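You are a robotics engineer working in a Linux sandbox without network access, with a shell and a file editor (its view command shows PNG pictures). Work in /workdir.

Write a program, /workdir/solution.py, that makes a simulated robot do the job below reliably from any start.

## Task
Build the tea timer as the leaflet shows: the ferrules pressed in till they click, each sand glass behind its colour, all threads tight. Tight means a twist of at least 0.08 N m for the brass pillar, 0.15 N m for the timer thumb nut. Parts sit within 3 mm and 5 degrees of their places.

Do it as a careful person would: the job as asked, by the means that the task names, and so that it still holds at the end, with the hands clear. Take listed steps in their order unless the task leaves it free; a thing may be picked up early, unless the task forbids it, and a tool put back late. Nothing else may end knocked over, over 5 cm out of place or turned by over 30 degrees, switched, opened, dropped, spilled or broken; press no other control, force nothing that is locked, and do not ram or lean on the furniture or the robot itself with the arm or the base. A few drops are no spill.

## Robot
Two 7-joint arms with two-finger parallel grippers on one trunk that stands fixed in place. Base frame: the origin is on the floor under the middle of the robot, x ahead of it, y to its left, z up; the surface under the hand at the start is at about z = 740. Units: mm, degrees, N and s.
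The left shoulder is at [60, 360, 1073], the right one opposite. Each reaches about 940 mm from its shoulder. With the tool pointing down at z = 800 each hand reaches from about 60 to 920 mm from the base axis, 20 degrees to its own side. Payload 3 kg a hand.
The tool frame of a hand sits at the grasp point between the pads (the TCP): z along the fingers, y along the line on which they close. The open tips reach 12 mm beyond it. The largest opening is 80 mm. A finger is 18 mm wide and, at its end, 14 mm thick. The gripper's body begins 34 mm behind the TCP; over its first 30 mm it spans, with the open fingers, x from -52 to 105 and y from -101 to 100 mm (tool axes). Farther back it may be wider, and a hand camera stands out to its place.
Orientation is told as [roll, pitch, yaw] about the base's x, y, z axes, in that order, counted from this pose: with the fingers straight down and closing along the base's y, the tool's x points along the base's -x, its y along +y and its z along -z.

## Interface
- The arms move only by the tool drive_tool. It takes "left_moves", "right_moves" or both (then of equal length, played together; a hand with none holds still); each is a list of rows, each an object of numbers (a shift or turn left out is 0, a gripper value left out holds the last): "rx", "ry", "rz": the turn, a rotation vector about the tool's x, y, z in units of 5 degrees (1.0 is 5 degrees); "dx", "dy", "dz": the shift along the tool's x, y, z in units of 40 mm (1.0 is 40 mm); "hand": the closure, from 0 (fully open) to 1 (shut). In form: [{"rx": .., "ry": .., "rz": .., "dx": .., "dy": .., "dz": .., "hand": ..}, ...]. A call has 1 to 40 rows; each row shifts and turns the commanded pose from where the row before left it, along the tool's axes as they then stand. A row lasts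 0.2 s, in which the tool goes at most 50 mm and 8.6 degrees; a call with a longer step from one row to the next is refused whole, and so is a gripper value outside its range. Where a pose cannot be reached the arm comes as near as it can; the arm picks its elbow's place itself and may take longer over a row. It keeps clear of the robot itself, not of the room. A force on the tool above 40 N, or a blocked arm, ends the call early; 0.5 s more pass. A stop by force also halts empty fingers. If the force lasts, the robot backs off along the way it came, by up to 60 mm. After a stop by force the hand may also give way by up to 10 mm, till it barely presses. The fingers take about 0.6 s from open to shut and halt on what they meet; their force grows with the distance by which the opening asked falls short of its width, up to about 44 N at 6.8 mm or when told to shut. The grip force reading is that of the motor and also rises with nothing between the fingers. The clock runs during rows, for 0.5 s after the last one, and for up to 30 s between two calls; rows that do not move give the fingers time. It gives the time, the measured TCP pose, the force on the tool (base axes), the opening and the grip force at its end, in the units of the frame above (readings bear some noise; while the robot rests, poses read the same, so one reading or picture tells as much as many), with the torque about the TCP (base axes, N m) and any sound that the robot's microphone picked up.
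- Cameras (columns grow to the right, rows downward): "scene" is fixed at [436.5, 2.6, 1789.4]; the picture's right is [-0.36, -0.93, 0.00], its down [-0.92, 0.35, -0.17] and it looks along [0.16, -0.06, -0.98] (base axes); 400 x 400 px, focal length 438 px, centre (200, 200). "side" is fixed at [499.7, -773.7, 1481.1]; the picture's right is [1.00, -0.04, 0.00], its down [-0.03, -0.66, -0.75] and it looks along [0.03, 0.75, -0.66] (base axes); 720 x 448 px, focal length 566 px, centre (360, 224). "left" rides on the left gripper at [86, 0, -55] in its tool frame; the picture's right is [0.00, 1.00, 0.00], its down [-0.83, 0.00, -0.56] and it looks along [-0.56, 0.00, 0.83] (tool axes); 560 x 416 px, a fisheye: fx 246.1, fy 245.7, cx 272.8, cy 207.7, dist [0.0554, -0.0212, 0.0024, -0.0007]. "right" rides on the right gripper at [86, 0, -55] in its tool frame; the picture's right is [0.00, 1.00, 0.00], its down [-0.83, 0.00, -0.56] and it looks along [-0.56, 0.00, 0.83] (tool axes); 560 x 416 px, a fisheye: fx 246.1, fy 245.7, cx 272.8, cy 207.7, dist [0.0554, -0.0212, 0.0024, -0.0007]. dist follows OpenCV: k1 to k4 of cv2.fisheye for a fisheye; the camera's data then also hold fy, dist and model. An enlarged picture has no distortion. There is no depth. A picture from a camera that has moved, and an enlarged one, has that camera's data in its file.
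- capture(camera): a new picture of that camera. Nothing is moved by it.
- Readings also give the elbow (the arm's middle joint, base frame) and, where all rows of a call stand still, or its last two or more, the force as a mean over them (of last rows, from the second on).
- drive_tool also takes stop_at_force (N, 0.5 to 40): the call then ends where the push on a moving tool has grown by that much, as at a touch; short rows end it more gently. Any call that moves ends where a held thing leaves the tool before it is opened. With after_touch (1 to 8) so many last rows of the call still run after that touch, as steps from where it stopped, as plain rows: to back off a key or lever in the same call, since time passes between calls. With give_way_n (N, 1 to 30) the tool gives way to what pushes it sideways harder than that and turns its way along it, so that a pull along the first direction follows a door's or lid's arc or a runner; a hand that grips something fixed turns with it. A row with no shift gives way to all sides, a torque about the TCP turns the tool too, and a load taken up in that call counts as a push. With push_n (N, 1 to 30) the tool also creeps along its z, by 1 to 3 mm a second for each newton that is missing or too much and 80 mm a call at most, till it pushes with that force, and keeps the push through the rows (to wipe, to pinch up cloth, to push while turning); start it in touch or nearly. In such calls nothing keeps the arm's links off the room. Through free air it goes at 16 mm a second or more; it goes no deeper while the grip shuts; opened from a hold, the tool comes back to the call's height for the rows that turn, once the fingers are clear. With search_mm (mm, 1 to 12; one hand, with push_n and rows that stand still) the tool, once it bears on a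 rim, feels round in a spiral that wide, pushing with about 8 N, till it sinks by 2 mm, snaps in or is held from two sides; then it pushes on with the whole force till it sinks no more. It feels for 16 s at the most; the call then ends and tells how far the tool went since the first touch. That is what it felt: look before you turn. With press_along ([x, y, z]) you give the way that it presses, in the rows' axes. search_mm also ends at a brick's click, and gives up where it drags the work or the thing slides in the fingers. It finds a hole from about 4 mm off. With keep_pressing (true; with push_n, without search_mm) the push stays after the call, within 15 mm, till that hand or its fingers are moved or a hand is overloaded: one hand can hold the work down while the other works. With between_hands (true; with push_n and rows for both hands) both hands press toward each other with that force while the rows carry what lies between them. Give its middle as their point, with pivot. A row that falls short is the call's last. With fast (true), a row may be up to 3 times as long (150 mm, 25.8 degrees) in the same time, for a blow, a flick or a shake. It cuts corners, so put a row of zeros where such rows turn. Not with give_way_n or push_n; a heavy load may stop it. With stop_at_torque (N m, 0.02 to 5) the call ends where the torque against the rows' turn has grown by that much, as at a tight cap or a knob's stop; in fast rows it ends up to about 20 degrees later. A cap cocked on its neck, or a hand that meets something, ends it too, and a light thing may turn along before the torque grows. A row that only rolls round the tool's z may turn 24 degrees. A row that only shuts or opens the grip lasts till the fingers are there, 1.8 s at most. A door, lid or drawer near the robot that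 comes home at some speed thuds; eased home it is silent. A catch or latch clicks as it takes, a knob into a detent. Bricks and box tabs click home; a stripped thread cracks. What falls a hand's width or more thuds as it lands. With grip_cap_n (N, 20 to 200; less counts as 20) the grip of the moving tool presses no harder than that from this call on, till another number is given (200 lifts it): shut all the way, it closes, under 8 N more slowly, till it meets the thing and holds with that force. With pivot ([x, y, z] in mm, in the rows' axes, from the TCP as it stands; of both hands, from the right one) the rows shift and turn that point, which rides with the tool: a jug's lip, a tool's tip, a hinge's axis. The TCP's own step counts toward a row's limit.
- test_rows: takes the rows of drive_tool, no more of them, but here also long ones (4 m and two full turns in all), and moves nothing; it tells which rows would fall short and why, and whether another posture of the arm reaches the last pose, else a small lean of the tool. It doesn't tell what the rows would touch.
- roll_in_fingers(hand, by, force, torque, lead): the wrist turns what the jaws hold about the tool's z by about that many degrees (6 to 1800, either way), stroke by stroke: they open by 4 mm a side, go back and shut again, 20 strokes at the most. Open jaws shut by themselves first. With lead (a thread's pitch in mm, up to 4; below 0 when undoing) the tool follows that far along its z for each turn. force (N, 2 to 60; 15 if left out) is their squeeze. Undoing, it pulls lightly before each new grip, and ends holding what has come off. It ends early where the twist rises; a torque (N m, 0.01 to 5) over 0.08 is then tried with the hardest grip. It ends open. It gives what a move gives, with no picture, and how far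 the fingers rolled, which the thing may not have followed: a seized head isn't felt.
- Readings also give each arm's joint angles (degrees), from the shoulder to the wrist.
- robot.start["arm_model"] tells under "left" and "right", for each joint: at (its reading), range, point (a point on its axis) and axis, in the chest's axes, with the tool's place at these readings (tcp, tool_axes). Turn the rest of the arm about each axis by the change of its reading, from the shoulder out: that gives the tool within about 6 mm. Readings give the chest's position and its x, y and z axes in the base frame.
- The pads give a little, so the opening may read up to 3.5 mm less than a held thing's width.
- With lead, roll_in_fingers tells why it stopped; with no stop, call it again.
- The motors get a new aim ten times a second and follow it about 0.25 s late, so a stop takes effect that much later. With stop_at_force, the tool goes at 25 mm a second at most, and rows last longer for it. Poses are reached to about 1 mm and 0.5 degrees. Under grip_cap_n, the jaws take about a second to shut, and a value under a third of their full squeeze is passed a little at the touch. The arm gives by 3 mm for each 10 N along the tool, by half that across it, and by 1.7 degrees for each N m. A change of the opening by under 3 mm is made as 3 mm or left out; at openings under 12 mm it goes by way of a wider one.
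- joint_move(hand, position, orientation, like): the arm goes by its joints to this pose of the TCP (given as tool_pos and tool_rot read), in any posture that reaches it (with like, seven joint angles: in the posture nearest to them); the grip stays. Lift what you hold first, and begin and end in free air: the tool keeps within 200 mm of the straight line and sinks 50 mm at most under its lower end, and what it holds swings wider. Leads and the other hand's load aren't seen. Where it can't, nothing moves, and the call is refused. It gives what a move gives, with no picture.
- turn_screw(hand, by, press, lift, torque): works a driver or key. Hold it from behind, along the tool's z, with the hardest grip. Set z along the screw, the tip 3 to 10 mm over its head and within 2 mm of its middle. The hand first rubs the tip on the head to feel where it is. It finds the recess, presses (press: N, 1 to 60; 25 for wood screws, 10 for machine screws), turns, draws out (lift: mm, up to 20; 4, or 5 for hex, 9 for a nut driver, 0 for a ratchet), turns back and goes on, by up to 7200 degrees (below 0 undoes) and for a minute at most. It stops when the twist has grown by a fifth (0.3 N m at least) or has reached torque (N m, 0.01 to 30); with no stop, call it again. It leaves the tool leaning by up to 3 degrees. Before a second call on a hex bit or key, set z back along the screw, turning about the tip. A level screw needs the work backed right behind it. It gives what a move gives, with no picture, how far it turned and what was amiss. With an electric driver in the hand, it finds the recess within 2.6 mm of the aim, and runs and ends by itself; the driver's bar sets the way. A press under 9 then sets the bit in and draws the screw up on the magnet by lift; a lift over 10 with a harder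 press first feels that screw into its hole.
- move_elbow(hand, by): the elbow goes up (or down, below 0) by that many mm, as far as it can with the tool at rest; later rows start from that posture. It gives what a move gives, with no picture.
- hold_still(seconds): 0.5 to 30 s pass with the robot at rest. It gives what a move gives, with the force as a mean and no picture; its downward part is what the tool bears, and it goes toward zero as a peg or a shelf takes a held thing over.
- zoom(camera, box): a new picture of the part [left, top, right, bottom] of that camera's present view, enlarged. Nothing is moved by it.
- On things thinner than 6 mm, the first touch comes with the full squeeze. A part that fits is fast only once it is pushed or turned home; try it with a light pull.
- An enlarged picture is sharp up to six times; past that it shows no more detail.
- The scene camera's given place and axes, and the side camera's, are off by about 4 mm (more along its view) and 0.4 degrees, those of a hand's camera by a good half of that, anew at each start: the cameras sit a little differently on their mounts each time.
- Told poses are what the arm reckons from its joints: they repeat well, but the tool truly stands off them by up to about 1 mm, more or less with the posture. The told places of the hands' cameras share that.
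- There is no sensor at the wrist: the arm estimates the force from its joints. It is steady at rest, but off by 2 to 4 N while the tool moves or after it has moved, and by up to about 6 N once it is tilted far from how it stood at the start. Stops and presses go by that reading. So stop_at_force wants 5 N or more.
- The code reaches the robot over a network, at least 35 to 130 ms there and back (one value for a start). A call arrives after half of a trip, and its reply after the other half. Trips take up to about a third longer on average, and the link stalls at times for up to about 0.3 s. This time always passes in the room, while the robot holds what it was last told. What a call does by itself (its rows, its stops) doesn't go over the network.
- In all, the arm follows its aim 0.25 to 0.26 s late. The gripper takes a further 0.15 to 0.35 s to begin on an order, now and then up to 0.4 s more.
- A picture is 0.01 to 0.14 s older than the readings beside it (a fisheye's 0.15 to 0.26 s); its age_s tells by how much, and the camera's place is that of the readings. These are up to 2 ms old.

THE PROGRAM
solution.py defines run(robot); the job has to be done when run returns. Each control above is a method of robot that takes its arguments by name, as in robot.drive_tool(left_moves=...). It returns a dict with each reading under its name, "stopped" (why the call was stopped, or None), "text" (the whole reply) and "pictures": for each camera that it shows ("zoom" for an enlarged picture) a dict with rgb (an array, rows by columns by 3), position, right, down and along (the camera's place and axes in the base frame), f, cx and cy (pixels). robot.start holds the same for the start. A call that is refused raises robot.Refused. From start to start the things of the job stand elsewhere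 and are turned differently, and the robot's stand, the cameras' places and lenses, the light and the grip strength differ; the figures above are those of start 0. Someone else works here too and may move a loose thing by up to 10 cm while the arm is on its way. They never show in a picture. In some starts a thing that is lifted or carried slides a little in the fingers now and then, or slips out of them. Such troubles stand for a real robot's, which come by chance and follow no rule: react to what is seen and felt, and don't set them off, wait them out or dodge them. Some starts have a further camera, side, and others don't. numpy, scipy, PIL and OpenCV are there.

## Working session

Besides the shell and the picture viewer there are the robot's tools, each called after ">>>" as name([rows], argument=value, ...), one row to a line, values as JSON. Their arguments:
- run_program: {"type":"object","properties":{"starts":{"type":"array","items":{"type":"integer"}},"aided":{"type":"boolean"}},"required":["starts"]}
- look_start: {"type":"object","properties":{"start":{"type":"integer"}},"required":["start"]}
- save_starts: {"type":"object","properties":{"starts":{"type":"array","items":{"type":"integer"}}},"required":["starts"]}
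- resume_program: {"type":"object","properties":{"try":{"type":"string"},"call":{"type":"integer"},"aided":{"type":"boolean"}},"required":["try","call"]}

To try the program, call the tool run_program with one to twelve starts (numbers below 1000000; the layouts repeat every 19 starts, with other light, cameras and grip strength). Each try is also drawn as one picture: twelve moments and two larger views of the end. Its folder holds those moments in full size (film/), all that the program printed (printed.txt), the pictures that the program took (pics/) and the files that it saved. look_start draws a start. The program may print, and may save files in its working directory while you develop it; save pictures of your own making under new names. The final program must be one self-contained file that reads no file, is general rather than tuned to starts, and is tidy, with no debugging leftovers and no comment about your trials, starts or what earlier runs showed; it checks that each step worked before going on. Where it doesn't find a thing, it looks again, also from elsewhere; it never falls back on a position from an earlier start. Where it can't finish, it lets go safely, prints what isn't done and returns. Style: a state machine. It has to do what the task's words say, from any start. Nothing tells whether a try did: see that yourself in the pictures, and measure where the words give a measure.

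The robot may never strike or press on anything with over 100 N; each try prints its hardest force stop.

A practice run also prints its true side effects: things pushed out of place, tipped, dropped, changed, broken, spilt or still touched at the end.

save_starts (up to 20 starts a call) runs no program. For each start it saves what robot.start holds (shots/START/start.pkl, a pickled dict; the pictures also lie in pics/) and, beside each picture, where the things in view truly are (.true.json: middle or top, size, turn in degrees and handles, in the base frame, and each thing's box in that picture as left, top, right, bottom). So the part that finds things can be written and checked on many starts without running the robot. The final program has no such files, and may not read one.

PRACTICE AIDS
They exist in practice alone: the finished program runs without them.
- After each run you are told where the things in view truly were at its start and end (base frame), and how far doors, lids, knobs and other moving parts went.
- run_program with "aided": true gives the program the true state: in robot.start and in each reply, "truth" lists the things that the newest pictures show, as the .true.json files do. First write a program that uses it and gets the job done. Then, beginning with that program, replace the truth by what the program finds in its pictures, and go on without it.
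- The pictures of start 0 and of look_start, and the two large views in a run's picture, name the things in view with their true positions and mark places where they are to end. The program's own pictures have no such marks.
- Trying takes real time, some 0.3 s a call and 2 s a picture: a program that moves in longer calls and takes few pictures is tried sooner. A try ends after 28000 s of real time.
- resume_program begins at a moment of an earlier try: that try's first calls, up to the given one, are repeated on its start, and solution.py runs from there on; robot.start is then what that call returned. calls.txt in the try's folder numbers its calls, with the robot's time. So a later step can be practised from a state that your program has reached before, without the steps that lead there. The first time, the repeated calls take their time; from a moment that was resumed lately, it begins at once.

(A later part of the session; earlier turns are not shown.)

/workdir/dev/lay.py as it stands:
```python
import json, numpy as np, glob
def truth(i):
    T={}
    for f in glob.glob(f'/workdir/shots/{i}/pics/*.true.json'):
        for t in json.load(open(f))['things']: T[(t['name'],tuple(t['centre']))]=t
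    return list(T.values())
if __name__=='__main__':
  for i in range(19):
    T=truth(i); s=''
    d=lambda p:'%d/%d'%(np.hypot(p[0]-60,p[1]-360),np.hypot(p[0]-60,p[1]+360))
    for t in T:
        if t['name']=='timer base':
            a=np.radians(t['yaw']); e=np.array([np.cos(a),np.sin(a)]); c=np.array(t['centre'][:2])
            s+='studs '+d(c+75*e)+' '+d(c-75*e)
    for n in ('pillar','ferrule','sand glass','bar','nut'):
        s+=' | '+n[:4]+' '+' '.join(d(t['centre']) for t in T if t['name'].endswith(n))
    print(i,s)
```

```bash
cd /workdir; cat src/d_arm.py src/e_plan.py
```

```text
# ---------------------------------------------------------------- the arms

CLEAR_HEIGHT = 915.0  # at this height of the TCP, the upright hand passes over everything


class Trouble(Exception):
    """A step did not go as planned."""


def tool_axes(angles):
    return Rotation.from_euler("xyz", angles, degrees=True).as_matrix() @ TOOL_DOWN


def tool_angles(axes, yaw):
    """Roll, pitch and yaw of the tool, with the yaw counted on from the given one."""
    angles = Rotation.from_matrix(axes @ TOOL_DOWN).as_euler("xyz", degrees=True)
    angles[2] = yaw + wrap(angles[2] - yaw)
    return angles


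def rows_between(start, end, step, swing):
    """Rows from one pose (place and angles) to another, of at most `step` mm and `swing` degrees."""
    count = max(1, math.ceil(np.linalg.norm(end[0] - start[0]) / step),
                math.ceil(np.abs(end[1] - start[1]).sum() / swing))
    path = zip(np.linspace(start[0], end[0], count + 1), tool_axes(np.linspace(start[1], end[1], count + 1)))
    values = [np.r_[(p1 - p0) @ r0 / 40, turn_vector(r0.T @ r1) / 5] for (p0, r0), (p1, r1) in itertools.pairwise(path)]
    return [dict(zip(("dx", "dy", "dz", "rx", "ry", "rz"), row.tolist())) for row in values]


def closure(opening):
    return 1 - min(opening, 80) / 80


class Arm:
    """One arm with its gripper and camera. Each move is reckoned from the measured pose."""

    def __init__(self, robot, side):
        self.robot, self.side = robot, side
        self.sign = 1 if side == "left" else -1
        start = robot.start
        self.shoulder = (np.array(start["chest position"])
                         + np.array(start["arm_model"][side]["point"][1]) @ np.array(start["chest axes"]))
        self.mount, self.calibrated, self.white = np.zeros(6), False, None
        self.clicks, self.shut = 0, False
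        self.read(start)
        self.aim, self.aim_angles = self.place, self.angles
        self.lens = Camera(start["pictures"][side])
        self.lens.eye = (self.lens.eye - self.place) @ self.axes
        self.lens.axes = self.lens.axes @ self.axes

    def read(self, reply):
        self.place = np.array(reply[self.side + "_tool_pos"], float)
        self.axes = tool_axes(reply[self.side + "_tool_rot"])
        wrist = reply[self.side + "_joint angles"][6]
        self.angles = tool_angles(self.axes, heading(self.place - self.shoulder) + self.sign * wrist)
        self.gap = reply[self.side + "_finger_gap"]
        self.clicks += sum(line.startswith("heard") and ("snap" in line or "click" in line)
                           for line in reply["text"].splitlines())
        return reply

    @property
    def holds(self):
        return self.shut and self.gap > 10

    def drive(self, rows, **options):
        """Plays rows; returns why they were stopped, or None."""
        for first in range(0, len(rows), 40):
            reply = self.robot.drive_tool(**{self.side + "_moves": rows[first:first + 40]}, **options)
            if self.read(reply)["stopped"]:
                return reply["stopped"]
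        return None

    def move(self, place, angles=None, step=35.0, opening=None, **options):
        """Goes in a straight line; returns why it was stopped, or None."""
        self.aim = np.array(place, float)
        self.aim_angles = self.aim_angles if angles is None else np.array(angles, float)
        rows = rows_between((self.place, self.angles), (self.aim, self.aim_angles), step, 8)
        if opening is not None:
            rows[0]["hand"], self.shut = closure(opening), False
        return self.drive(rows, **options)

    def go(self, place, angles=None, **options):
        """A move through free air, which has to arrive."""
        for _ in range(2):
            stopped = self.move(place, angles, **options)
            if stopped:
                raise Trouble(f"the {self.side} arm was stopped: {stopped}")
            if np.linalg.norm(self.place - place) < 5:
                return
        raise Trouble(f"the {self.side} arm did not arrive")

    def rise(self, height, step=35.0):
        """Goes straight up to a height, if it is lower."""
        if self.place[2] < height - 3:
            self.go(at_height(self.place, height), self.angles, step=step)

    def travel(self, place, angles, opening=None):
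        """Goes up to the height of `place` first, then across."""
        self.rise(place[2])
        self.go(place, angles, opening=opening)

    def lower(self, place, angles=None):
        """A move near other things, which ends at a touch."""
        if self.move(place, angles, step=5, stop_at_force=9):
            self.go(place, angles, step=3, stop_at_force=7)

    def feel_down(self, height, force=6.0, step=1.5):
        """Sinks slowly to a height; returns whether something stopped it."""
        return bool(self.move(at_height(self.aim, height), step=step, stop_at_force=force))

    def reaches(self, *poses):
        """Whether the arm can go through these poses (place and angles) from where it is."""
        path = itertools.pairwise([(self.place, self.angles), *poses])
        rows = [row for start, end in path for row in rows_between(start, end, 200, 45)]
        return "every row is in reach" in self.robot.test_rows(**{self.side + "_moves": rows})["text"]

    def fingers(self, opening, squeeze=200.0):
        self.shut = opening == 0
        self.drive([{"hand": closure(opening)}, {}], grip_cap_n=squeeze)

    def roll(self, angle, torque):
        """Screws by strokes; returns how far the fingers rolled, and whether the twist was reached."""
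        reply = self.read(self.robot.roll_in_fingers(hand=self.side, by=angle, force=20, torque=torque,
                                                     lead=math.copysign(1, angle)))
        self.shut = False
        return reply["fingers rolled"], "torque asked" in (reply["stopped"] or "")

    def look(self, points=None, margin=0.0):
        """The hand camera's whole picture, or an enlarged one of these points."""
        self.drive([{}])
        if points is None:
            picture = self.robot.capture(camera=self.side)["pictures"][self.side]
        else:
            local = (points - self.place) @ self.axes
            pixels = self.lens.project(local)
            extra = (margin * self.lens.f[0] / np.linalg.norm(local - self.lens.eye, axis=1))[:, None]
            low, high = (pixels - extra).min(0), (pixels + extra).max(0)
            half = np.clip((high - low).max() / 2, 46, self.lens.size.min() / 2 - 1)
            middle = np.clip((low + high) / 2, half + 0.5, self.lens.size - half - 0.5)
            box = np.r_[middle - half, middle + half].tolist()
            picture = self.robot.zoom(camera=self.side, box=box)["pictures"]["zoom"]
        view = View(picture, self.white, (self.place, self.axes, self.gap)).remount(self.mount)
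        self.white = view.white
        return view

    def look_round(self, points, margin, tour, stand_off=0.0):
        """Looks at the points from each height and wrist angle of the tour."""
        middle, views = points.mean(0), []
        for height, wrist in tour:
            yaw = heading(middle - self.shoulder) + self.sign * wrist
            out = (middle - stand_off * about_z(yaw)[:, 0] - self.shoulder) * [1, 1, 0]
            spot = self.shoulder + unit(out) * np.clip(np.linalg.norm(out), 350, 750)
            angles = [0, 0, heading(out) + self.sign * np.clip(wrist + self.sign * heading(
                (middle - self.shoulder) @ about_z(heading(out))), -185, 100)]
            self.travel(at_height(spot, max(height, CLEAR_HEIGHT)), angles, opening=80)
            if height < CLEAR_HEIGHT:
                self.lower(at_height(spot, height))
            views.append(self.look(points, margin))
        return views

    def park(self):
        self.rise(CLEAR_HEIGHT + 30)
        self.go([420, 520 * self.sign, 1030], [0, 0, 0])


# ---------------------------------------------------------------- planning

CLEAR_HEIGHT = 915.0  # the fingers, and what they hold, travel above this
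EASY_REACH, FULL_REACH, LEAST_REACH = 750.0, 785.0, 295.0
FINGER_PLAY = 14.0    # how much wider than a part the fingers open round it
LOOK_RISE = 75.0      # how far above its grip a standing part is looked at
HOVER = 15.0          # how far above its slot a held part waits while the base is looked at
SOCKET_GRIP = 60.5    # the opening at which the fingertips fit into the outer sockets
TIGHT_SPOT = 30.0     # a cost above this calls for another way


def hand_boxes(opening):
    """The hand as boxes (low and high corner) in the tool's axes."""
    boxes = [[(-52, -16, -82), (-30, 16, -45)], [(72, -14, -86), (112, 14, -48)],
             [(28, -5, -100), (80, 5, -68)], [(-48, -48, -260), (48, 48, -110)]]
    for x, low, high in ((20, -50, -34), (24, -70, -50), (29, -115, -70)):
        boxes.append([(-x, -102, low), (x, 102, high)])
    y = opening / 2
    for width, low, high in ((14, -22, 12), (25, -34, -22)):
        boxes += [[(-9, y, low), (9, y + width, high)], [(-9, -y - width, low), (9, -y, high)]]
    return np.array(boxes, float)


def cloud(things):
    return np.vstack([np.zeros((0, 3))] + [thing.points() for thing in things])


def crowding(places, axes, opening, obstacles):
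    """For each pose of the hand, a cost of being near things; infinite for touching them."""
    low, high = hand_boxes(opening).transpose(1, 0, 2)
    near = obstacles[np.linalg.norm((obstacles - places.mean(0))[:, :2], axis=1)
                     < 150 + np.ptp(places, axis=0).max()]
    near = near[near[:, 2] > places[:, 2].min() - 45]
    local = ((near - places[:, None]) @ axes)[:, None]
    outside = np.maximum(np.abs(local - (low + high)[:, None] / 2) - (high - low)[:, None] / 2, 0)
    gaps = np.linalg.norm(outside, axis=-1).min(-1, initial=99.0)
    lowest = places[:, 2:] + np.minimum(axes[:, None, 2] * low, axes[:, None, 2] * high).sum(-1)
    touches = (gaps.min(1) < 2.0) | (lowest.min(1) < TABLE + 0.5)
    return np.where(touches, np.inf, 12 * np.exp(-gaps / 4).sum(1))


def straining(arm, places, axes, yaws):
    """For each pose, a cost of being near the arm's limits; infinite for being beyond them."""
    out = (places - arm.shoulder)[:, :2]
    distance = np.linalg.norm(out, axis=1) - 165 * (axes[:, :2, 2] * unit(out)).sum(1)
    wrist = arm.sign * (yaws - np.degrees(np.arctan2(out[:, 1], out[:, 0])))
    allowed = (distance < FULL_REACH) & (distance > LEAST_REACH) & (wrist > -192) & (wrist < 102)
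    return np.where(allowed, np.maximum(distance - EASY_REACH, 0) / 8 + np.abs(wrist + 20) / 300, np.inf)


def hiding(places, axes, targets, obstacles):
    """For each pose of the hand, how many of the targets its camera cannot see."""
    eyes, count = places + axes @ [86.0, 0.0, -55.0], 0
    for target in targets:
        near = obstacles - target
        near = near[(near[:, 2] > 3) & (np.linalg.norm(near, axis=1) < 220)]
        along = unit(eyes - target) @ near.T
        count = count + ((along > 0) & ((near ** 2).sum(1) - along ** 2 < 10.0 ** 2)).any(1)
    return count


@dataclass
class Hold:
    """How a part sits in a hand: its foot and its axes, in the tool's axes."""
    foot: np.ndarray
    axes: np.ndarray

    @classmethod
    def planned(cls, kind, tilt=0.0, shift=0.0):
        level = tool_axes([0, -tilt, 0])
        return cls(-np.array([shift, 0, kind.grip]) @ level, level.T)

    def poses(self, target, yaws):
        """The tool's places and axes that stand the part upright on `target`, at these yaws."""
        axes = about_z(yaws) @ self.axes.T
        return target - axes @ self.foot, axes

    def pose(self, target, yaw):
        place, axes = self.poses(target, yaw)
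        return place, tool_angles(axes, yaw)


def best_yaw(arm, hold, thing, others, sights, rise, screens=()):
    """The cost and the yaw of the best way to hold `thing` where it stands.

    From `rise` higher up, the camera should see `sights` past the others and `screens`.
    """
    period = thing.kind.period
    yaws = thing.yaw + (np.arange(-3, 4) * period if period else np.arange(-460, 461, 5.0))
    cost = straining(arm, *hold.poses(thing.place, yaws), yaws)
    yaws, cost = yaws[np.isfinite(cost)], cost[np.isfinite(cost)]
    if not len(yaws):
        return math.inf, 0.0
    places, axes = hold.poses(thing.place, yaws)
    obstacles = cloud(others)
    cost += crowding(places, axes, thing.kind.width + FINGER_PLAY, obstacles)
    cost += 1.5 * hiding(places + rise * UP, axes, sights, np.vstack([obstacles, cloud(screens)]))
    return cost.min(), yaws[cost.argmin()]


def slot_yaw(arm, hold, step, base, others):
    """The cost and the yaw of the best way to hold a part in its slot, with the dots in view."""
    part = step.on(base, step.landed)
    hovering = step.on(base, step.entry + HOVER)
    return best_yaw(arm, hold, part, others, base.to_room(DOT_PLACES),
                    hovering.place[2] - step.landed, [hovering])


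@dataclass
class Plan:
    cost: float
    arm: Arm
    thing: Thing
    hold: Hold
    yaw: float


def plan_transfer(arms, step, base, loose, fitted):
    """The best part, arm and grasp for a step, or None. The tool tilts only if it has to."""
    best = Plan(math.inf, None, None, None, 0.0)
    for tilt in (0, 12, -12, 22, -22, 32, -32):
        for thing, arm in itertools.product([t for t in loose if t.name == step.name], arms):
            others = [t for t in loose if t is not thing] + [base] + fitted
            for shift in (0, 25, -25, 50, -50) if thing.kind.period else (0,):
                hold = Hold.planned(thing.kind, tilt, shift)
                cost, yaw = best_yaw(arm, hold, thing, others, thing.points().mean(0)[None], LOOK_RISE)
                cost += abs(tilt) / 4 + abs(shift) / 8
                if cost < best.cost:
                    cost += slot_yaw(arm, hold, step, base, others)[0]
                    best = min(best, Plan(cost, arm, thing, hold, yaw), key=lambda plan: plan.cost)
        if best.cost < TIGHT_SPOT:
            break
    return best if best.arm else None


def plan_visit(arms, step, base, others):
    """The best arm and yaw for working on a part in its slot from straight above, or None."""
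    hold, part = Hold.planned(KINDS[step.name]), step.on(base, step.landed)
    sights = np.vstack([base.to_room(DOT_PLACES), part.place + part.kind.points[:, 2].max() * UP])
    plans = [Plan(cost + 1.5 * rank, arm, part, hold, yaw) for rank, arm in enumerate(arms)
             for cost, yaw in [best_yaw(arm, hold, part, others, sights, LOOK_RISE, [part])]
             if cost < math.inf]
    return min(plans, key=lambda plan: plan.cost, default=None)


def can_build(arms, steps, base, loose):
    """Whether every step has room and reach, with the base standing there."""
    loose, fitted = list(loose), []
    for step in steps:
        if not plan_visit(arms, step, base, loose + [base] + fitted):
            return False
        if any(thing.name == step.name for thing in loose):
            plan = plan_transfer(arms, step, base, loose, fitted)
            if plan is None or plan.cost > TIGHT_SPOT + 8:
                return False
            loose.remove(plan.thing)
        fitted.append(step.on(base))
    return True


def plan_base_move(arms, steps, base, loose):
    """The nearest place for the base at which the timer can be built.

    Returns the arm, its yaw, the base at its new place and how high to lift it; or None.
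    """
    obstacles = cloud(loose)
    moves = grid(np.arange(-240, 100, 12.0), np.arange(-204, 205, 12.0), np.arange(-90, 91, 10.0))
    costs = np.hypot(moves[:, 0], moves[:, 1]) + 2 * np.abs(moves[:, 2])
    studs = (STUDS @ about_z(base.yaw + moves[:, 2]).transpose(0, 2, 1))[..., :2] + (base.place[:2] + moves[:, :2])[:, None]
    reach = np.min([np.linalg.norm(studs - arm.shoulder[:2], axis=-1) for arm in arms], axis=0)
    moves = moves[reach.max(1) < EASY_REACH + 15][np.argsort(costs[reach.max(1) < EASY_REACH + 15])]

    def moved(move):
        return Thing("base", base.place + [move[0], move[1], 0], about_z(move[2]) @ base.axes)

    def top_under(thing, margin):
        local = np.abs((obstacles - thing.place) @ thing.axes)
        return obstacles[(local[:, :2] < np.add((98, 40), margin)).all(1), 2].max(initial=TABLE)

    options = []
    for move in (m for m in moves if top_under(moved(m), 14) == TABLE):
        way = [moved(move * share) for share in np.linspace(0, 1, 9)]
        lift = max(top_under(thing, 5) for thing in way[1:]) - TABLE + 6
        places = np.array([thing.to_room(np.array([0, SLOT_LINE, 27.0])) for thing in way])
        for arm, side in itertools.product(arms, (-270, -90, 90, 270)) if lift < 32 else ():
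            yaws = base.yaw + side + np.linspace(0, move[2], 9)
            axes = about_z(yaws) @ TOOL_DOWN
            cost = straining(arm, places, axes, yaws).max()
            if cost < math.inf:
                cost += crowding(places, axes, SOCKET_GRIP, obstacles).max()
                cost += math.hypot(*move[:2]) + 2 * abs(move[2]) + 40 * (lift > 6)
            if cost < math.inf:
                options.append((cost, arm, yaws[0], way[-1], lift))
        if len(options) > 400:
            break
    tried = []
    for _, arm, yaw, goal, lift in sorted(options, key=lambda option: option[0]):
        if len(tried) < 12 and all(np.abs(goal.to_room(STUDS) - studs).max() > 20 for studs in tried):
            if can_build(arms, steps, goal, loose):
                return arm, yaw, goal, lift
            tried.append(goal.to_room(STUDS))
    return None
```

```bash
cd /workdir; cat src/f_job.py src/z_debug.py
```

```text
# ---------------------------------------------------------------- the job

class State(enum.Enum):
    SURVEY = enum.auto()
    MOVE_BASE = enum.auto()
    CHOOSE = enum.auto()
    FIND = enum.auto()
    GRASP = enum.auto()
    ALIGN = enum.auto()
    INSERT = enum.auto()
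    INSPECT = enum.auto()
    SCREW = enum.auto()
    PRESS = enum.auto()
    RECOVER = enum.auto()
    FINISH = enum.auto()
    END = enum.auto()


SURVEY_SPOTS = ((430, 260), (680, 300), (600, 40))
MOST_TROUBLES = 14


class Builder:
    """The state machine: each state is a method that returns the next state."""

    def __init__(self, robot):
        self.robot = robot
        self.arms = [Arm(robot, side) for side in ("right", "left")]
        self.steps = leaflet_steps()
        self.base, self.loose = None, []
        self.arm = self.plan = self.hold = None
        self.surveys = self.troubles = self.misses = 0
        self.fastened = self.in_slot = False

    def run(self):
        state = State.SURVEY
        while state is not State.END:
            try:
                state = getattr(self, state.name.lower())()
            except (Trouble, self.robot.Refused) as trouble:
                print(f"{state.name.lower()}: {trouble}")
                self.troubles += 1
                for arm in self.arms:
                    arm.adopt()
                state = State.END if state is State.FINISH else (
                    State.RECOVER if self.troubles <= MOST_TROUBLES else State.FINISH)

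    # What is known

    @property
    def step(self):
        return next((step for step in self.steps if not step.done), None)

    def fitted(self, base=None):
        return [step.on(base or self.base) for step in self.steps if step.done]

    def others(self, thing=None):
        return [t for t in self.loose if t is not thing] + [self.base] + self.fitted()

    # Shared moves

    def use(self, arm):
        """Gives the table to one arm, and calibrates its camera the first time."""
        if self.arm not in (None, arm):
            self.arm.park()
        self.arm = arm
        if arm.calibrated:
            return
        dots = self.base.to_room(DOT_PLACES)
        out = (dots[1] - arm.shoulder) * [1, 1, 0]
        spot = arm.shoulder + unit(out) * min(np.linalg.norm(out), EASY_REACH)
        views = []
        for height, wrist in ((960, 5), (850, 95), (850, 5), (850, -85), (850, -175), (960, -175)):
            angles = [0, 0, heading(out) + arm.sign * wrist]
            if not views:
                arm.travel(at_height(spot, height), angles, opening=80)
            elif height < arm.aim[2]:
                arm.go(at_height(spot, CLEAR_HEIGHT), angles)
                arm.lower(at_height(spot, height))
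            else:
                arm.go(at_height(spot, height), angles)
            views.append(arm.look(dots, 24))
        mount, base, error = calibrate(views, self.base)
        if error > 0.5:
            raise Trouble("the base's dots were not seen clearly")
        arm.mount, arm.calibrated, self.base = mount, True, base

    def measure_base(self, extra=()):
        """Looks at the base from where the hand is; returns the view, which also holds `extra`."""
        dots = self.base.to_room(DOT_PLACES)
        view = self.arm.look(np.vstack([dots, *extra]), 18)
        place, axes, score = max((fit([view], DOTS, self.base.place, self.base.axes, [5, 5, 0, 0, 0, 3], reach)
                                  for reach in (3, 9)), key=lambda result: result[2])
        if score < 0.35:
            raise Trouble("the base is not where it was")
        self.base = Thing("base", place, axes)
        return view

    def measure_hold(self):
        """Looks at how the part sits in the fingers."""
        arm, hold, kind = self.arm, self.hold, KINDS[self.step.name]
        place, axes = arm.place + arm.axes @ hold.foot, arm.axes @ hold.axes
        view = arm.look(kind.points @ axes.T + place, 10)
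        place, axes = arm.place + arm.axes @ hold.foot, arm.axes @ hold.axes
        solids = kind.held or kind.solids
        doubt = [1.0, 0.3, 1.0, 0.7, 2.0, 0.5 * bool(kind.period)]
        result = fit([view], solids, place, axes, doubt, 3, arm.axes, kind.grip)
        slides = grid(np.arange(-6, 7, 2.0), np.arange(-6, 21, 2.0), np.arange(-30, 31, 3.0))
        swings = turn(np.multiply.outer(slides[:, 2], arm.axes[:, 1]))
        places = arm.place + swings @ (place - arm.place) + slides[:, :2] @ arm.axes.T[[0, 2]]
        best = np.argmax(contrast([view], solids, places, swings @ axes, (1.0, 2.5)))
        slid = fit([view], solids, places[best], swings[best] @ axes, [2, 0.3, 2, 0.7, 3, doubt[5]], 3,
                   arm.axes, kind.grip)
        place, axes, score = slid if slid[2] > result[2] + 0.08 else result
        if score < 0.3:
            raise Trouble(f"the {self.step.name} is not seen in the hand")
        self.hold = Hold((place - arm.place) @ arm.axes, arm.axes.T @ axes)

    def carry_height(self):
        return CLEAR_HEIGHT - 15 + max(15.0, -(self.arm.axes @ self.hold.foot)[2])

    def check_grip(self):
        if abs(self.arm.gap - KINDS[self.step.name].width) > 2.2:
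            raise Trouble(f"the {self.step.name} is not in the fingers")

    def let_go(self):
        self.arm.fingers(self.arm.gap + FINGER_PLAY)
        self.hold = None

    # States

    def survey(self):
        """Looks over the table from above, each time from other places."""
        shift = 45 * about_z(self.surveys * 137.0)[:, 0] * bool(self.surveys)
        self.surveys += 1
        for arm in self.arms:
            arm.park()
        views = [View(self.robot.capture(camera="scene")["pictures"]["scene"])]
        for arm in self.arms:
            for x, y in SURVEY_SPOTS:
                arm.go(shift + [x, y * arm.sign, 1010], [0, 0, shift[0] / 2], opening=80)
                views.append(arm.look())
            arm.park()
        self.arm = None
        wanted = {name: kind.count - sum(s.done and s.name == name for s in self.steps)
                  for name, kind in KINDS.items()}
        things = find_things(views, wanted, self.fitted)
        self.base = next((t for t in things if t.name == "base"), self.base)
        self.loose = [t for t in things if t.name != "base"]
        if self.base is None:
            raise Trouble("the base is not seen")
        if self.in_slot:
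            return State.INSPECT
        if any(s.done for s in self.steps) or can_build(self.arms, self.steps, self.base, self.loose):
            return State.CHOOSE
        return State.MOVE_BASE

    def move_base(self):
        """Lifts the base by its outer sockets to where the arms have room and reach."""
        move = plan_base_move(self.arms, self.steps, self.base, self.loose)
        if move is None:
            return State.CHOOSE
        arm, yaw, goal, lift = move
        self.use(arm)
        side = yaw - self.base.yaw
        middle = np.array([0, SLOT_LINE, 28.0])
        arm.travel(at_height(self.base.to_room(middle), CLEAR_HEIGHT), [0, 0, yaw], opening=SOCKET_GRIP)
        arm.lower(self.base.to_room(middle) + 50 * UP)
        self.measure_base()
        grip = self.base.to_room(middle)
        arm.lower(grip + 12 * UP, [0, 0, yaw + wrap(self.base.yaw + side - yaw)])
        arm.feel_down(grip[2] - 4)
        if arm.place[2] > grip[2] + 1:
            raise Trouble("the fingertips missed the sockets")
        arm.go(arm.place + 0.5 * UP)
        arm.fingers(0)
        height = arm.place[2]
        if abs(arm.gap - 52.3) < 2.5:
            arm.go(at_height(arm.aim, height + lift + 3), step=4)
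            angles = arm.angles + [0, 0, wrap(goal.yaw - self.base.yaw)]
            arm.move(at_height(goal.to_room(middle), arm.aim[2]), angles, step=5, stop_at_force=12)
            arm.feel_down(height - 3, force=10)
        arm.fingers(SOCKET_GRIP)
        arm.go(arm.place + 40 * UP, step=10)
        return State.SURVEY

    def choose(self):
        """Plans the next step of the leaflet."""
        if self.step is None:
            return State.FINISH
        self.plan = plan_transfer(self.arms, self.step, self.base, self.loose, self.fitted())
        if self.plan is None:
            raise Trouble(f"no {self.step.name} is seen within reach")
        self.misses, self.fastened, self.in_slot = 0, False, False
        return State.FIND

    def find(self):
        """Goes above the part and measures where it stands."""
        plan, arm, thing, kind = self.plan, self.plan.arm, self.plan.thing, self.plan.thing.kind
        self.use(arm)
        place, angles = plan.hold.pose(thing.place, plan.yaw)
        arm.travel(at_height(place, CLEAR_HEIGHT), angles, opening=kind.width + FINGER_PLAY)
        arm.lower(place + LOOK_RISE * UP)
        view = arm.look(thing.points(), 22)
        spots = thing.place + grid(np.arange(-16, 17, 2.0), np.arange(-16, 17, 2.0), [0.0])
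        poses = about_z(np.arange(-8, 9, 2.0) if kind.period else np.zeros(1)) @ thing.axes
        fits = [fit([view], kind.solids, place, axes, [3, 3, 0.7, 0, 0, 2 * bool(kind.period)], 3)
                for place, axes, _ in search([view], kind.solids, spots, poses, 1, 0, margin=2.0)]
        if not fits or fits[0][2] < 0.4:
            raise Trouble(f"the {thing.name} is not where it was")
        place, axes, _ = fits[0]
        moved = apart(place, thing.place)
        plan.yaw += wrap(heading(axes[:, 0]) - thing.yaw)
        thing.place, thing.axes = place, axes
        return State.CHOOSE if moved > 9 else State.GRASP

    def grasp(self):
        """Takes the part and lifts it clear."""
        plan, arm, thing = self.plan, self.plan.arm, self.plan.thing
        place, angles = plan.hold.pose(thing.place, plan.yaw)
        arm.lower(place + 32 * UP, angles)
        arm.lower(place)
        arm.drive([{}])
        foot = (thing.place - arm.place) @ arm.axes * [1, 0, 1]
        arm.fingers(0, thing.kind.squeeze)
        self.check_grip()
        self.hold = Hold(foot, plan.hold.axes)
        self.loose = [t for t in self.loose if t is not thing]
        arm.go(arm.aim + 26 * UP, step=4)
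        arm.go(at_height(arm.aim, self.carry_height()), step=20)
        self.check_grip()
        return State.ALIGN

    def align(self):
        """Carries the part above its slot, and measures both."""
        arm, step = self.arm, self.step
        cost, yaw = slot_yaw(arm, self.hold, step, self.base, self.others())
        if cost == math.inf:
            raise Trouble(f"there is no room to bring the {step.name} to its slot")
        aside = self.base.axes[:, 1] * (55 if step.name == "bar" else 0)  # the bar would hide the dots
        place, angles = self.hold.pose(step.on(self.base, step.entry + HOVER).place + aside, yaw)
        arm.travel(at_height(place, max(place[2], self.carry_height())), angles)
        self.check_grip()
        self.measure_hold()
        arm.lower(*self.hold.pose(step.on(self.base, step.entry + HOVER).place + aside, yaw))
        self.measure_base()
        self.plan.yaw = yaw + wrap(self.base.yaw - yaw, 180) if step.name == "bar" else yaw
        return State.INSERT

    def insert(self):
        """Lets the part down into its slot; tries again beside it if it stops on the rim."""
        arm, step = self.arm, self.step
        offset = about_z(self.plan.yaw + 90 * self.misses)[:, 0] * 0.9 * (self.misses // 2 > 0)
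        place, angles = self.hold.pose(step.on(self.base, step.entry).place + offset, self.plan.yaw)
        arm.lower(place + 12 * UP, angles)
        arm.lower(place + 4 * UP)
        for _ in range(2):
            arm.feel_down(place[2] + step.landed - step.entry - 3)
            depth = place[2] - arm.place[2]
            if depth > step.entry - step.landed - 2:
                break
        self.check_grip()
        if depth < min(3.0, (step.entry - step.landed) / 2):
            self.misses += 1
            if self.misses > 7:
                raise Trouble(f"the {step.name} does not go into its slot")
            arm.go(arm.place + HOVER * UP, step=5)
            return State.ALIGN
        self.clicks = arm.clicks
        self.let_go()
        self.in_slot = True
        return State.INSPECT

    def inspect(self):
        """Looks at the part in its slot, and decides what it still needs."""
        step, kind = self.step, KINDS[self.step.name]
        arms = sorted(self.arms, key=lambda arm: arm is not self.arm)
        self.plan = plan = plan_visit(arms, step, self.base, self.others())
        if plan is None:
            raise Trouble(f"the {step.name}'s slot is out of reach")
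        arm = plan.arm
        place, angles = plan.hold.pose(plan.thing.place, plan.yaw)
        self.use(arm)
        arm.travel(at_height(place, max(CLEAR_HEIGHT, place[2] + LOOK_RISE)), angles, opening=kind.width + FINGER_PLAY)
        arm.lower(place + LOOK_RISE * UP)
        view = self.measure_base([plan.thing.points()])
        doubt = [0.4, 0.4, 4, 0.5, 0.5, 0.3 * bool(kind.period)]
        place, axes, score = max((fit([view], kind.sunk or kind.solids, step.on(self.base, height).place,
                                      self.base.axes, doubt, 3)
                                  for height in np.arange(step.home, step.entry + 4, 4.0)),
                                 key=lambda result: result[2])
        if score < 0.3:
            self.in_slot = False
            raise Trouble(f"the {step.name} is not in its slot")
        plan.thing.place, plan.thing.axes = place, axes
        if place[2] > step.landed + 2.5:
            self.in_slot = False
            self.misses += 1
            if self.misses > 7:
                raise Trouble(f"the {step.name} does not go into its slot")
            return State.GRASP
        if step.home < step.landed and not self.fastened:
            return State.SCREW if step.torque else State.PRESS
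        step.done, self.in_slot = True, False
        print(f"{step.name} fitted")
        return State.CHOOSE

    def screw(self):
        """Turns a pillar or a nut down till it is tight."""
        arm, step = self.arm, self.step
        place, angles = self.plan.hold.pose(self.plan.thing.place, self.plan.yaw)
        arm.lower(place + 32 * UP, angles)
        arm.lower(place)
        arm.fingers(0)
        self.check_grip()
        left = 360 * (step.landed - step.home + 2.5)
        while left > 0 and not self.fastened:
            rolled, self.fastened = arm.roll(1800, step.torque)
            left -= max(rolled, 200)
        if not self.fastened:
            raise Trouble(f"the {step.name} does not get tight")
        return State.INSPECT

    def press(self):
        """Presses a ferrule home with the shut fingertips."""
        arm, step = self.arm, self.step
        top = step.on(self.base, step.landed + 18 + 12).place
        arm.fingers(0)
        arm.lower(top + 32 * UP)
        arm.lower(top + 4 * UP)
        for force, step_size in ((25, 1.5), (38, 2.0), (40, 5.0)):
            if arm.clicks == self.clicks:
                arm.feel_down(top[2] - 22, force, step_size)
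                arm.go(top + 4 * UP, step=5)
        self.fastened = arm.clicks > self.clicks
        if not self.fastened:
            raise Trouble("the ferrule did not click")
        return State.INSPECT

    def recover(self):
        """Frees the hand, then looks over the table anew."""
        arm = self.arm
        if arm is not None:
            self.let_go()
            arm.go(at_height(arm.aim, max(arm.aim[2], CLEAR_HEIGHT)), step=10)
        return State.SURVEY

    def finish(self):
        """Takes the hands away and tells what is left undone."""
        undone = [step.name for step in self.steps if not step.done]
        print("not done: " + ", ".join(undone) if undone else "the tea timer is built")
        for arm in self.arms:
            arm.park()
        return State.END


def run(robot):
    Builder(robot).run()


# ---- development only
import pickle as _pk, sys as _sys
np.set_printoptions(precision=2, suppress=True, linewidth=200)
_D = dict(views=[], t=0, truth=[], b=None, n=0)
def _tname(t):
    n = t['name'].split(); return n[0] + ' glass' if n[-1] == 'glass' else n[-1]
def _near(name, place):
    ts = [t for t in _D['truth'] if _tname(t) == name]
    if not ts: return ''
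    t = min(ts, key=lambda t: apart(t['centre'], place))
    return f" TRUE{t['centre'][:2]} z{t['foot_top_z'][0]} yaw{t['yaw']} tilt{t['tilt']}"
def _why(r):
    s = r.get('stopped') or ''
    for k, v in (('changed by as much', 'TOUCH'), ('torque asked', 'TIGHT')):
        if k in s: return v + ' ' + ' '.join(s.split()[2:4]) * (v == 'TOUCH')
    return s[:100]
class _Spy:
    def __init__(s, r): s._r = r
    def __getattr__(s, k):
        v = getattr(s._r, k)
        if k in ('start', 'Refused'): return v
        def call(**kw):
            r = v(**kw); _D['n'] += 1
            _D['t'] = r.get('time', _D['t'])
            if r.get('pictures'): _D['truth'] = r.get('truth') or []
            side = kw.get('hand') or ('left' if 'left_moves' in kw else 'right')
            heard = [l for l in r['text'].splitlines() if l.startswith('heard')]
            if r.get('stopped') or heard or k == 'roll_in_fingers':
                print(f"      #{_D['n']} {_D['t']:.0f} {k[:5]} p{r[side+'_tool_pos']} F{r[side+'_ft_force']} gap {r[side+'_finger_gap']} {r.get('fingers rolled','')} {_why(r)} {heard or ''}")
            return r
        return call
_fit = fit
def fit(views, solids, place, axes, doubt, reach=4.0, frame=np.eye(3), about=0.0):
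    r = _fit(views, solids, place, axes, doubt, reach, frame, about)
    if len(views) == 1: views[0].__dict__.setdefault('fits', []).append((solids, r))
    return r
_look = Arm.look
def _lk(self, points=None, margin=0.0):
    v = _look(self, points, margin)
    _D['views'].append((v, dict(n=_D['n'], caller=_sys._getframe(1).f_code.co_name, state=_D.get('state'), side=self.side, mount=self.mount, truth=_D['truth'],
        step=_D['b'].step and (_D['b'].step.name, _D['b'].step.along), hold=_D['b'].hold and (_D['b'].hold.foot, _D['b'].hold.axes))))
    return v
Arm.look = _lk
_cal = calibrate
def calibrate(views, base):
    r = _cal(views, base); print('   calib', r[0], 'rms %.2f' % r[2], r[1].place[:2], '%.1f' % r[1].yaw, _near('base', base.place)); return r
def _wrap(name, after):
    f = getattr(Builder, name)
    def g(self, *a):
        if name.upper() in State.__members__: _D['state'] = name
        pre = self.hold
        r = f(self, *a)
        s = after(self, pre, r)
        if s is not None: print(f"   #{_D['n']} {_D['t']:.0f}s {name}: {s}")
        return r
    setattr(Builder, name, g)
def _sc(): return ' sc' + ','.join('%.2f' % f[1][2] for f in _D['views'][-1][0].__dict__.get('fits', [])[-8:])
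_wrap('survey', lambda b, pre, r: ' '.join(f"{t.name[:5]}({t.place[0]:.0f},{t.place[1]:.0f})" for t in [b.base] + b.loose) + f' -> {r.name}')
_wrap('choose', lambda b, pre, r: b.step and f"{b.step.name} {b.step.along} {b.plan.arm.side} cost {b.plan.cost:.0f} yaw {b.plan.yaw:.0f} tilt {-tool_angles(b.plan.hold.axes.T,0)[1]:.0f}")
_wrap('find', lambda b, pre, r: f"{b.plan.thing.place}" + _sc() + _near(b.step.name, b.plan.thing.place))
_wrap('measure_hold', lambda b, pre, r: f"foot {pre.foot} -> {b.hold.foot} turn {turn_vector(b.hold.axes @ pre.axes.T)} gap {b.arm.gap}" + _sc() + f" est {b.arm.place + b.arm.axes @ b.hold.foot}" + _near(b.step.name, b.arm.place))
_wrap('measure_base', lambda b, pre, r: f"{b.base.place[:2]} {b.base.yaw:.2f}" + _sc() + _near('base', b.base.place))
_wrap('insert', lambda b, pre, r: f"-> {r.name} foot z {(b.arm.place + b.arm.axes @ pre.foot)[2]:.1f} off {((b.arm.place + b.arm.axes @ pre.foot - b.step.on(b.base).place) @ b.arm.axes)[:2]}")
_wrap('inspect', lambda b, pre, r: f"-> {r.name} {b.plan.arm.side} {b.plan.thing.place} tilt {np.degrees(np.arccos(min(1,b.plan.thing.axes[2,2]))):.1f}" + _sc() + _near(b.plan.thing.name, b.plan.thing.place))
for _n in ('grasp', 'screw', 'press', 'move_base', 'align', 'recover'): _wrap(_n, lambda b, pre, r: None)
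def run(robot):
    b = _D['b'] = Builder(_Spy(robot))
    try:
        b.run()
    finally:
        out = []
        for v, info in _D['views']:
            out.append(dict(info, pic=dict(f=v.f[0], fy=v.f[1], cx=v.centre[0], cy=v.centre[1], model='fisheye' if v.dist is not None else None, dist=v.dist,
                position=v.told[0], right=v.told[1][0], down=v.told[1][1], along=v.told[1][2]), hand=v.hand, white=v.white,
                fits=[([vars(s) for s in sol], r) for sol, r in v.__dict__.get('fits', [])]))
        _pk.dump(out, open('views.pkl', 'wb'))
        print('END t=%.0f troubles %d undone %d' % (_D['t'], b.troubles, sum(not s.done for s in b.steps)))
        for _ in range(14): print()
```

View /workdir/start0/pics/000_side.png

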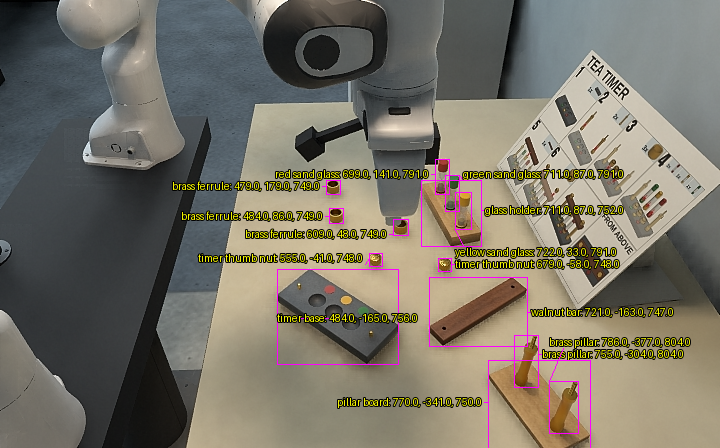

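```bash
cd /workdir; ls; ls runs; cat dev/log.sh dev/ld.py dev/sol.py dev/p1.py dev/v5.py; ls runs/013_start1 | head; ls shots | head -50 | tr '\n' ' '
```

```text
dev
pics
runs
shots
solution.py
src
src_v1
start0
view
002_start8
003_start8
004_start8
005_start15
006_start15
007_start15
008_start15
009_start15
010_start0
010_start3
010_start7
010_start9
012_start17
012_start5
013_start1
013_start17
013_start5
013_start8
014_start1
#!/bin/bash
sed -E 's/stopped in row ([0-9]+) \([a-z]+ hand\): the force on the tool changed by as much[^[]*/TOUCH r\1 /; s/stopped in row ([0-9]+) \([a-z]+ hand\): the force on the tool passed its limit at ([0-9]+)[^[]*/LIMIT \2 /; s/the twist at the wrist rose to the torque asked for/TIGHT/; s/ +/ /g; s/measure_//' /workdir/runs/$1/printed.txt | grep -v '^ *$'
import pickle, glob, re, cv2, numpy as np, os
def load(run):
    d='/workdir/runs/'+run
    v=pickle.load(open(d+'/views.pkl','rb'))
    fs=sorted([f for f in glob.glob(d+'/pics/*.png') if not re.search('_(scene|side)',f) and not os.path.basename(f).startswith('000_')],key=lambda f:int(os.path.basename(f).split('_')[0]))
    if len(fs)!=len(v): print('count',len(fs),len(v))
    for x,f in zip(v,fs): x['file']=f
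    return v
def rgb(x): return cv2.imread(x['file'])[...,::-1].copy()
def mont(ims,cols,cell,out,labels=None):
    rows=[];o=[]
    for i,im in enumerate(ims):
        h,w=im.shape[:2]; s=cell/w
        im=cv2.resize(np.ascontiguousarray(im[...,::-1]),(cell,int(h*s)),interpolation=cv2.INTER_CUBIC if s>1 else cv2.INTER_AREA)
        if labels: cv2.putText(im,str(labels[i]),(3,14),0,0.45,(255,0,255),1)
        o.append(im)
    for i in range(0,len(o),cols):
        r=o[i:i+cols]; H=max(a.shape[0] for a in r)
        row=np.zeros((H,cols*cell,3),np.uint8)
        for j,a in enumerate(r): row[:a.shape[0],j*cell:(j+1)*cell]=a
        rows.append(row)
    cv2.imwrite('/workdir/view/'+out,np.vstack(rows))
import sys, glob
sys.path.insert(0,'/workdir/dev')
from ld import *
for _f in sorted(glob.glob('/workdir/src/[a-f]_*.py')): exec(compile(open(_f).read(),_f,'exec'))
np.set_printoptions(precision=2, suppress=True, linewidth=200)
def view_of(x):
    return View(dict(x['pic'],rgb=rgb(x)),x['white'],x['hand']).remount(x['mount'])
def overlay(im,v,solids,place,axes,col=(0,255,255)):
    for s in solids:
        p,o,c=s.outline(((v.eye-place)@axes)[None]); p=p[c]@axes.T+place
        sh=v.pixels(p)[2]
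        for u,k in zip(v.project(p),sh): cv2.circle(im,(int(u[0]),int(u[1])),3,col if k else (255,0,0),-1)
    return im
import time,pickle,sys
for f in('a_head','b_vision','c_kit','d_arm','e_plan'): exec(open(f'/workdir/src/{f}.py').read())
np.set_printoptions(precision=2,suppress=True,linewidth=160)
from lay import truth
class FakeRobot: pass
def tname(t):
    n=t['name'].split(); return n[0]+' glass' if n[-1]=='glass' else n[-1]
def world(i):
    st=pickle.load(open(f'/workdir/shots/{i}/start.pkl','rb')); r=FakeRobot(); r.start=st
    arms=[Arm(r,s) for s in('left','right')]; T=[]
    seen=set()
    for t in truth(i)+truth(i+19):
        n=tname(t)
        if n in KINDS and n!='leaflet' and not any(x.name==n and apart(x.place,t['centre'])<5 for x in T): T.append(Thing(n,at_height(t['centre'],KINDS[n].rest),about_z(t['yaw'])))
    p,a,_=candidates([View(st['pictures']['scene'])],'leaflet')[0]; T.append(Thing('leaflet',p,a))
    base=[t for t in T if t.name=='base'][0]; T.remove(base)
    return arms,base,T
tl=lambda p:-tool_angles(p.hold.axes.T,0)[1]
if __name__=='__main__':
  for i in range(19):
    arms,base,loose=world(i); fitted=[]; s=''; t0=time.time()
    if not can_build(arms,leaflet_steps(),base,loose):
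        m=plan_base_move(arms,leaflet_steps(),base,loose)
        s+=' MOVE '+(str((m[0].side,m[1],(m[2].place-base.place)[:2],wrap(m[2].yaw-base.yaw),m[3])) if m else 'none')+' %.1fs\n  '%(time.time()-t0)
        if m: base=m[2]
    for step in leaflet_steps():
        p=plan_transfer(arms,step,base,loose,fitted)
        if p is None: s+=f' {step.name[:3]}:--'; loose.remove([t for t in loose if t.name==step.name][0])
        else: s+=f' {step.name[:3]}:{p.arm.side[0]}{p.cost:.0f}'+(f't{tl(p):.0f}' if abs(tl(p))>1 else '')+f'/{wrap(slot_yaw(p.arm,p.hold,step,base,[t for t in loose if t is not p.thing]+[base]+fitted)[1]-base.yaw):.0f}'+(f's{p.hold.foot[0]:.0f}' if step.name=='bar' and abs(p.hold.foot[0])>10 else ''); loose.remove(p.thing)
        fitted.append(step.on(base))
    print(i,s,'%.1fs'%(time.time()-t0))
import time,pickle,sys
for f in('a_head','b_vision','c_kit'): exec(open(f'/workdir/src/{f}.py').read())
np.set_printoptions(precision=2,suppress=True,linewidth=160)
def tname(t):
    n=t['name'].split(); return n[0]+' glass' if n[-1]=='glass' else n[-1]
for s in(0,3,7,9):
    D=pickle.load(open(f'/workdir/runs/010_start{s}/data.pkl','rb')); W={}; vs=[]
    for p in D['pics']:
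        hand=(p['p'],p['R'],p['gap']) if p['side'] else None
        p['view']=View(p['pic'],W.get(p['side']),hand); W.setdefault(p['side'],p['view'].white)
    t0=time.time()
    T=find_things([p['view'] for p in D['pics'] if p['tag'] in('survey','scene')],{n:k.count for n,k in KINDS.items()},lambda b:[])
    print(s,'%.1fs'%(time.time()-t0),len(T),[(t.name,round(min(apart(t.place,x['centre']) for x in D['truth'] if tname(x)==t.name))) for t in T])
    print([(n,[(p[:2].round(),round(float(s),2)) for p,a,s in candidates([p["view"] for p in D["pics"] if p["tag"] in("survey","scene")],n)],[x["centre"][:2] for x in D["truth"] if tname(x)==n]) for n in ("holder","board")])
    for side in('left','right'):
        r=calibrate([p['view'] for p in D['pics'] if p['tag']=='calib' and p['side']==side],T[0]); print('   ',r[0],r[1].place,'%.2f'%r[2])
calls.txt
film
film.png
pics
printed.txt
solution.py
views.pkl
0 1 10 11 12 13 14 15 16 17 18 19 2 20 21 22 23 24 25 26 27 28 29 3 30 31 32 33 34 35 36 37 4 45 5 6 7 8 9 
```

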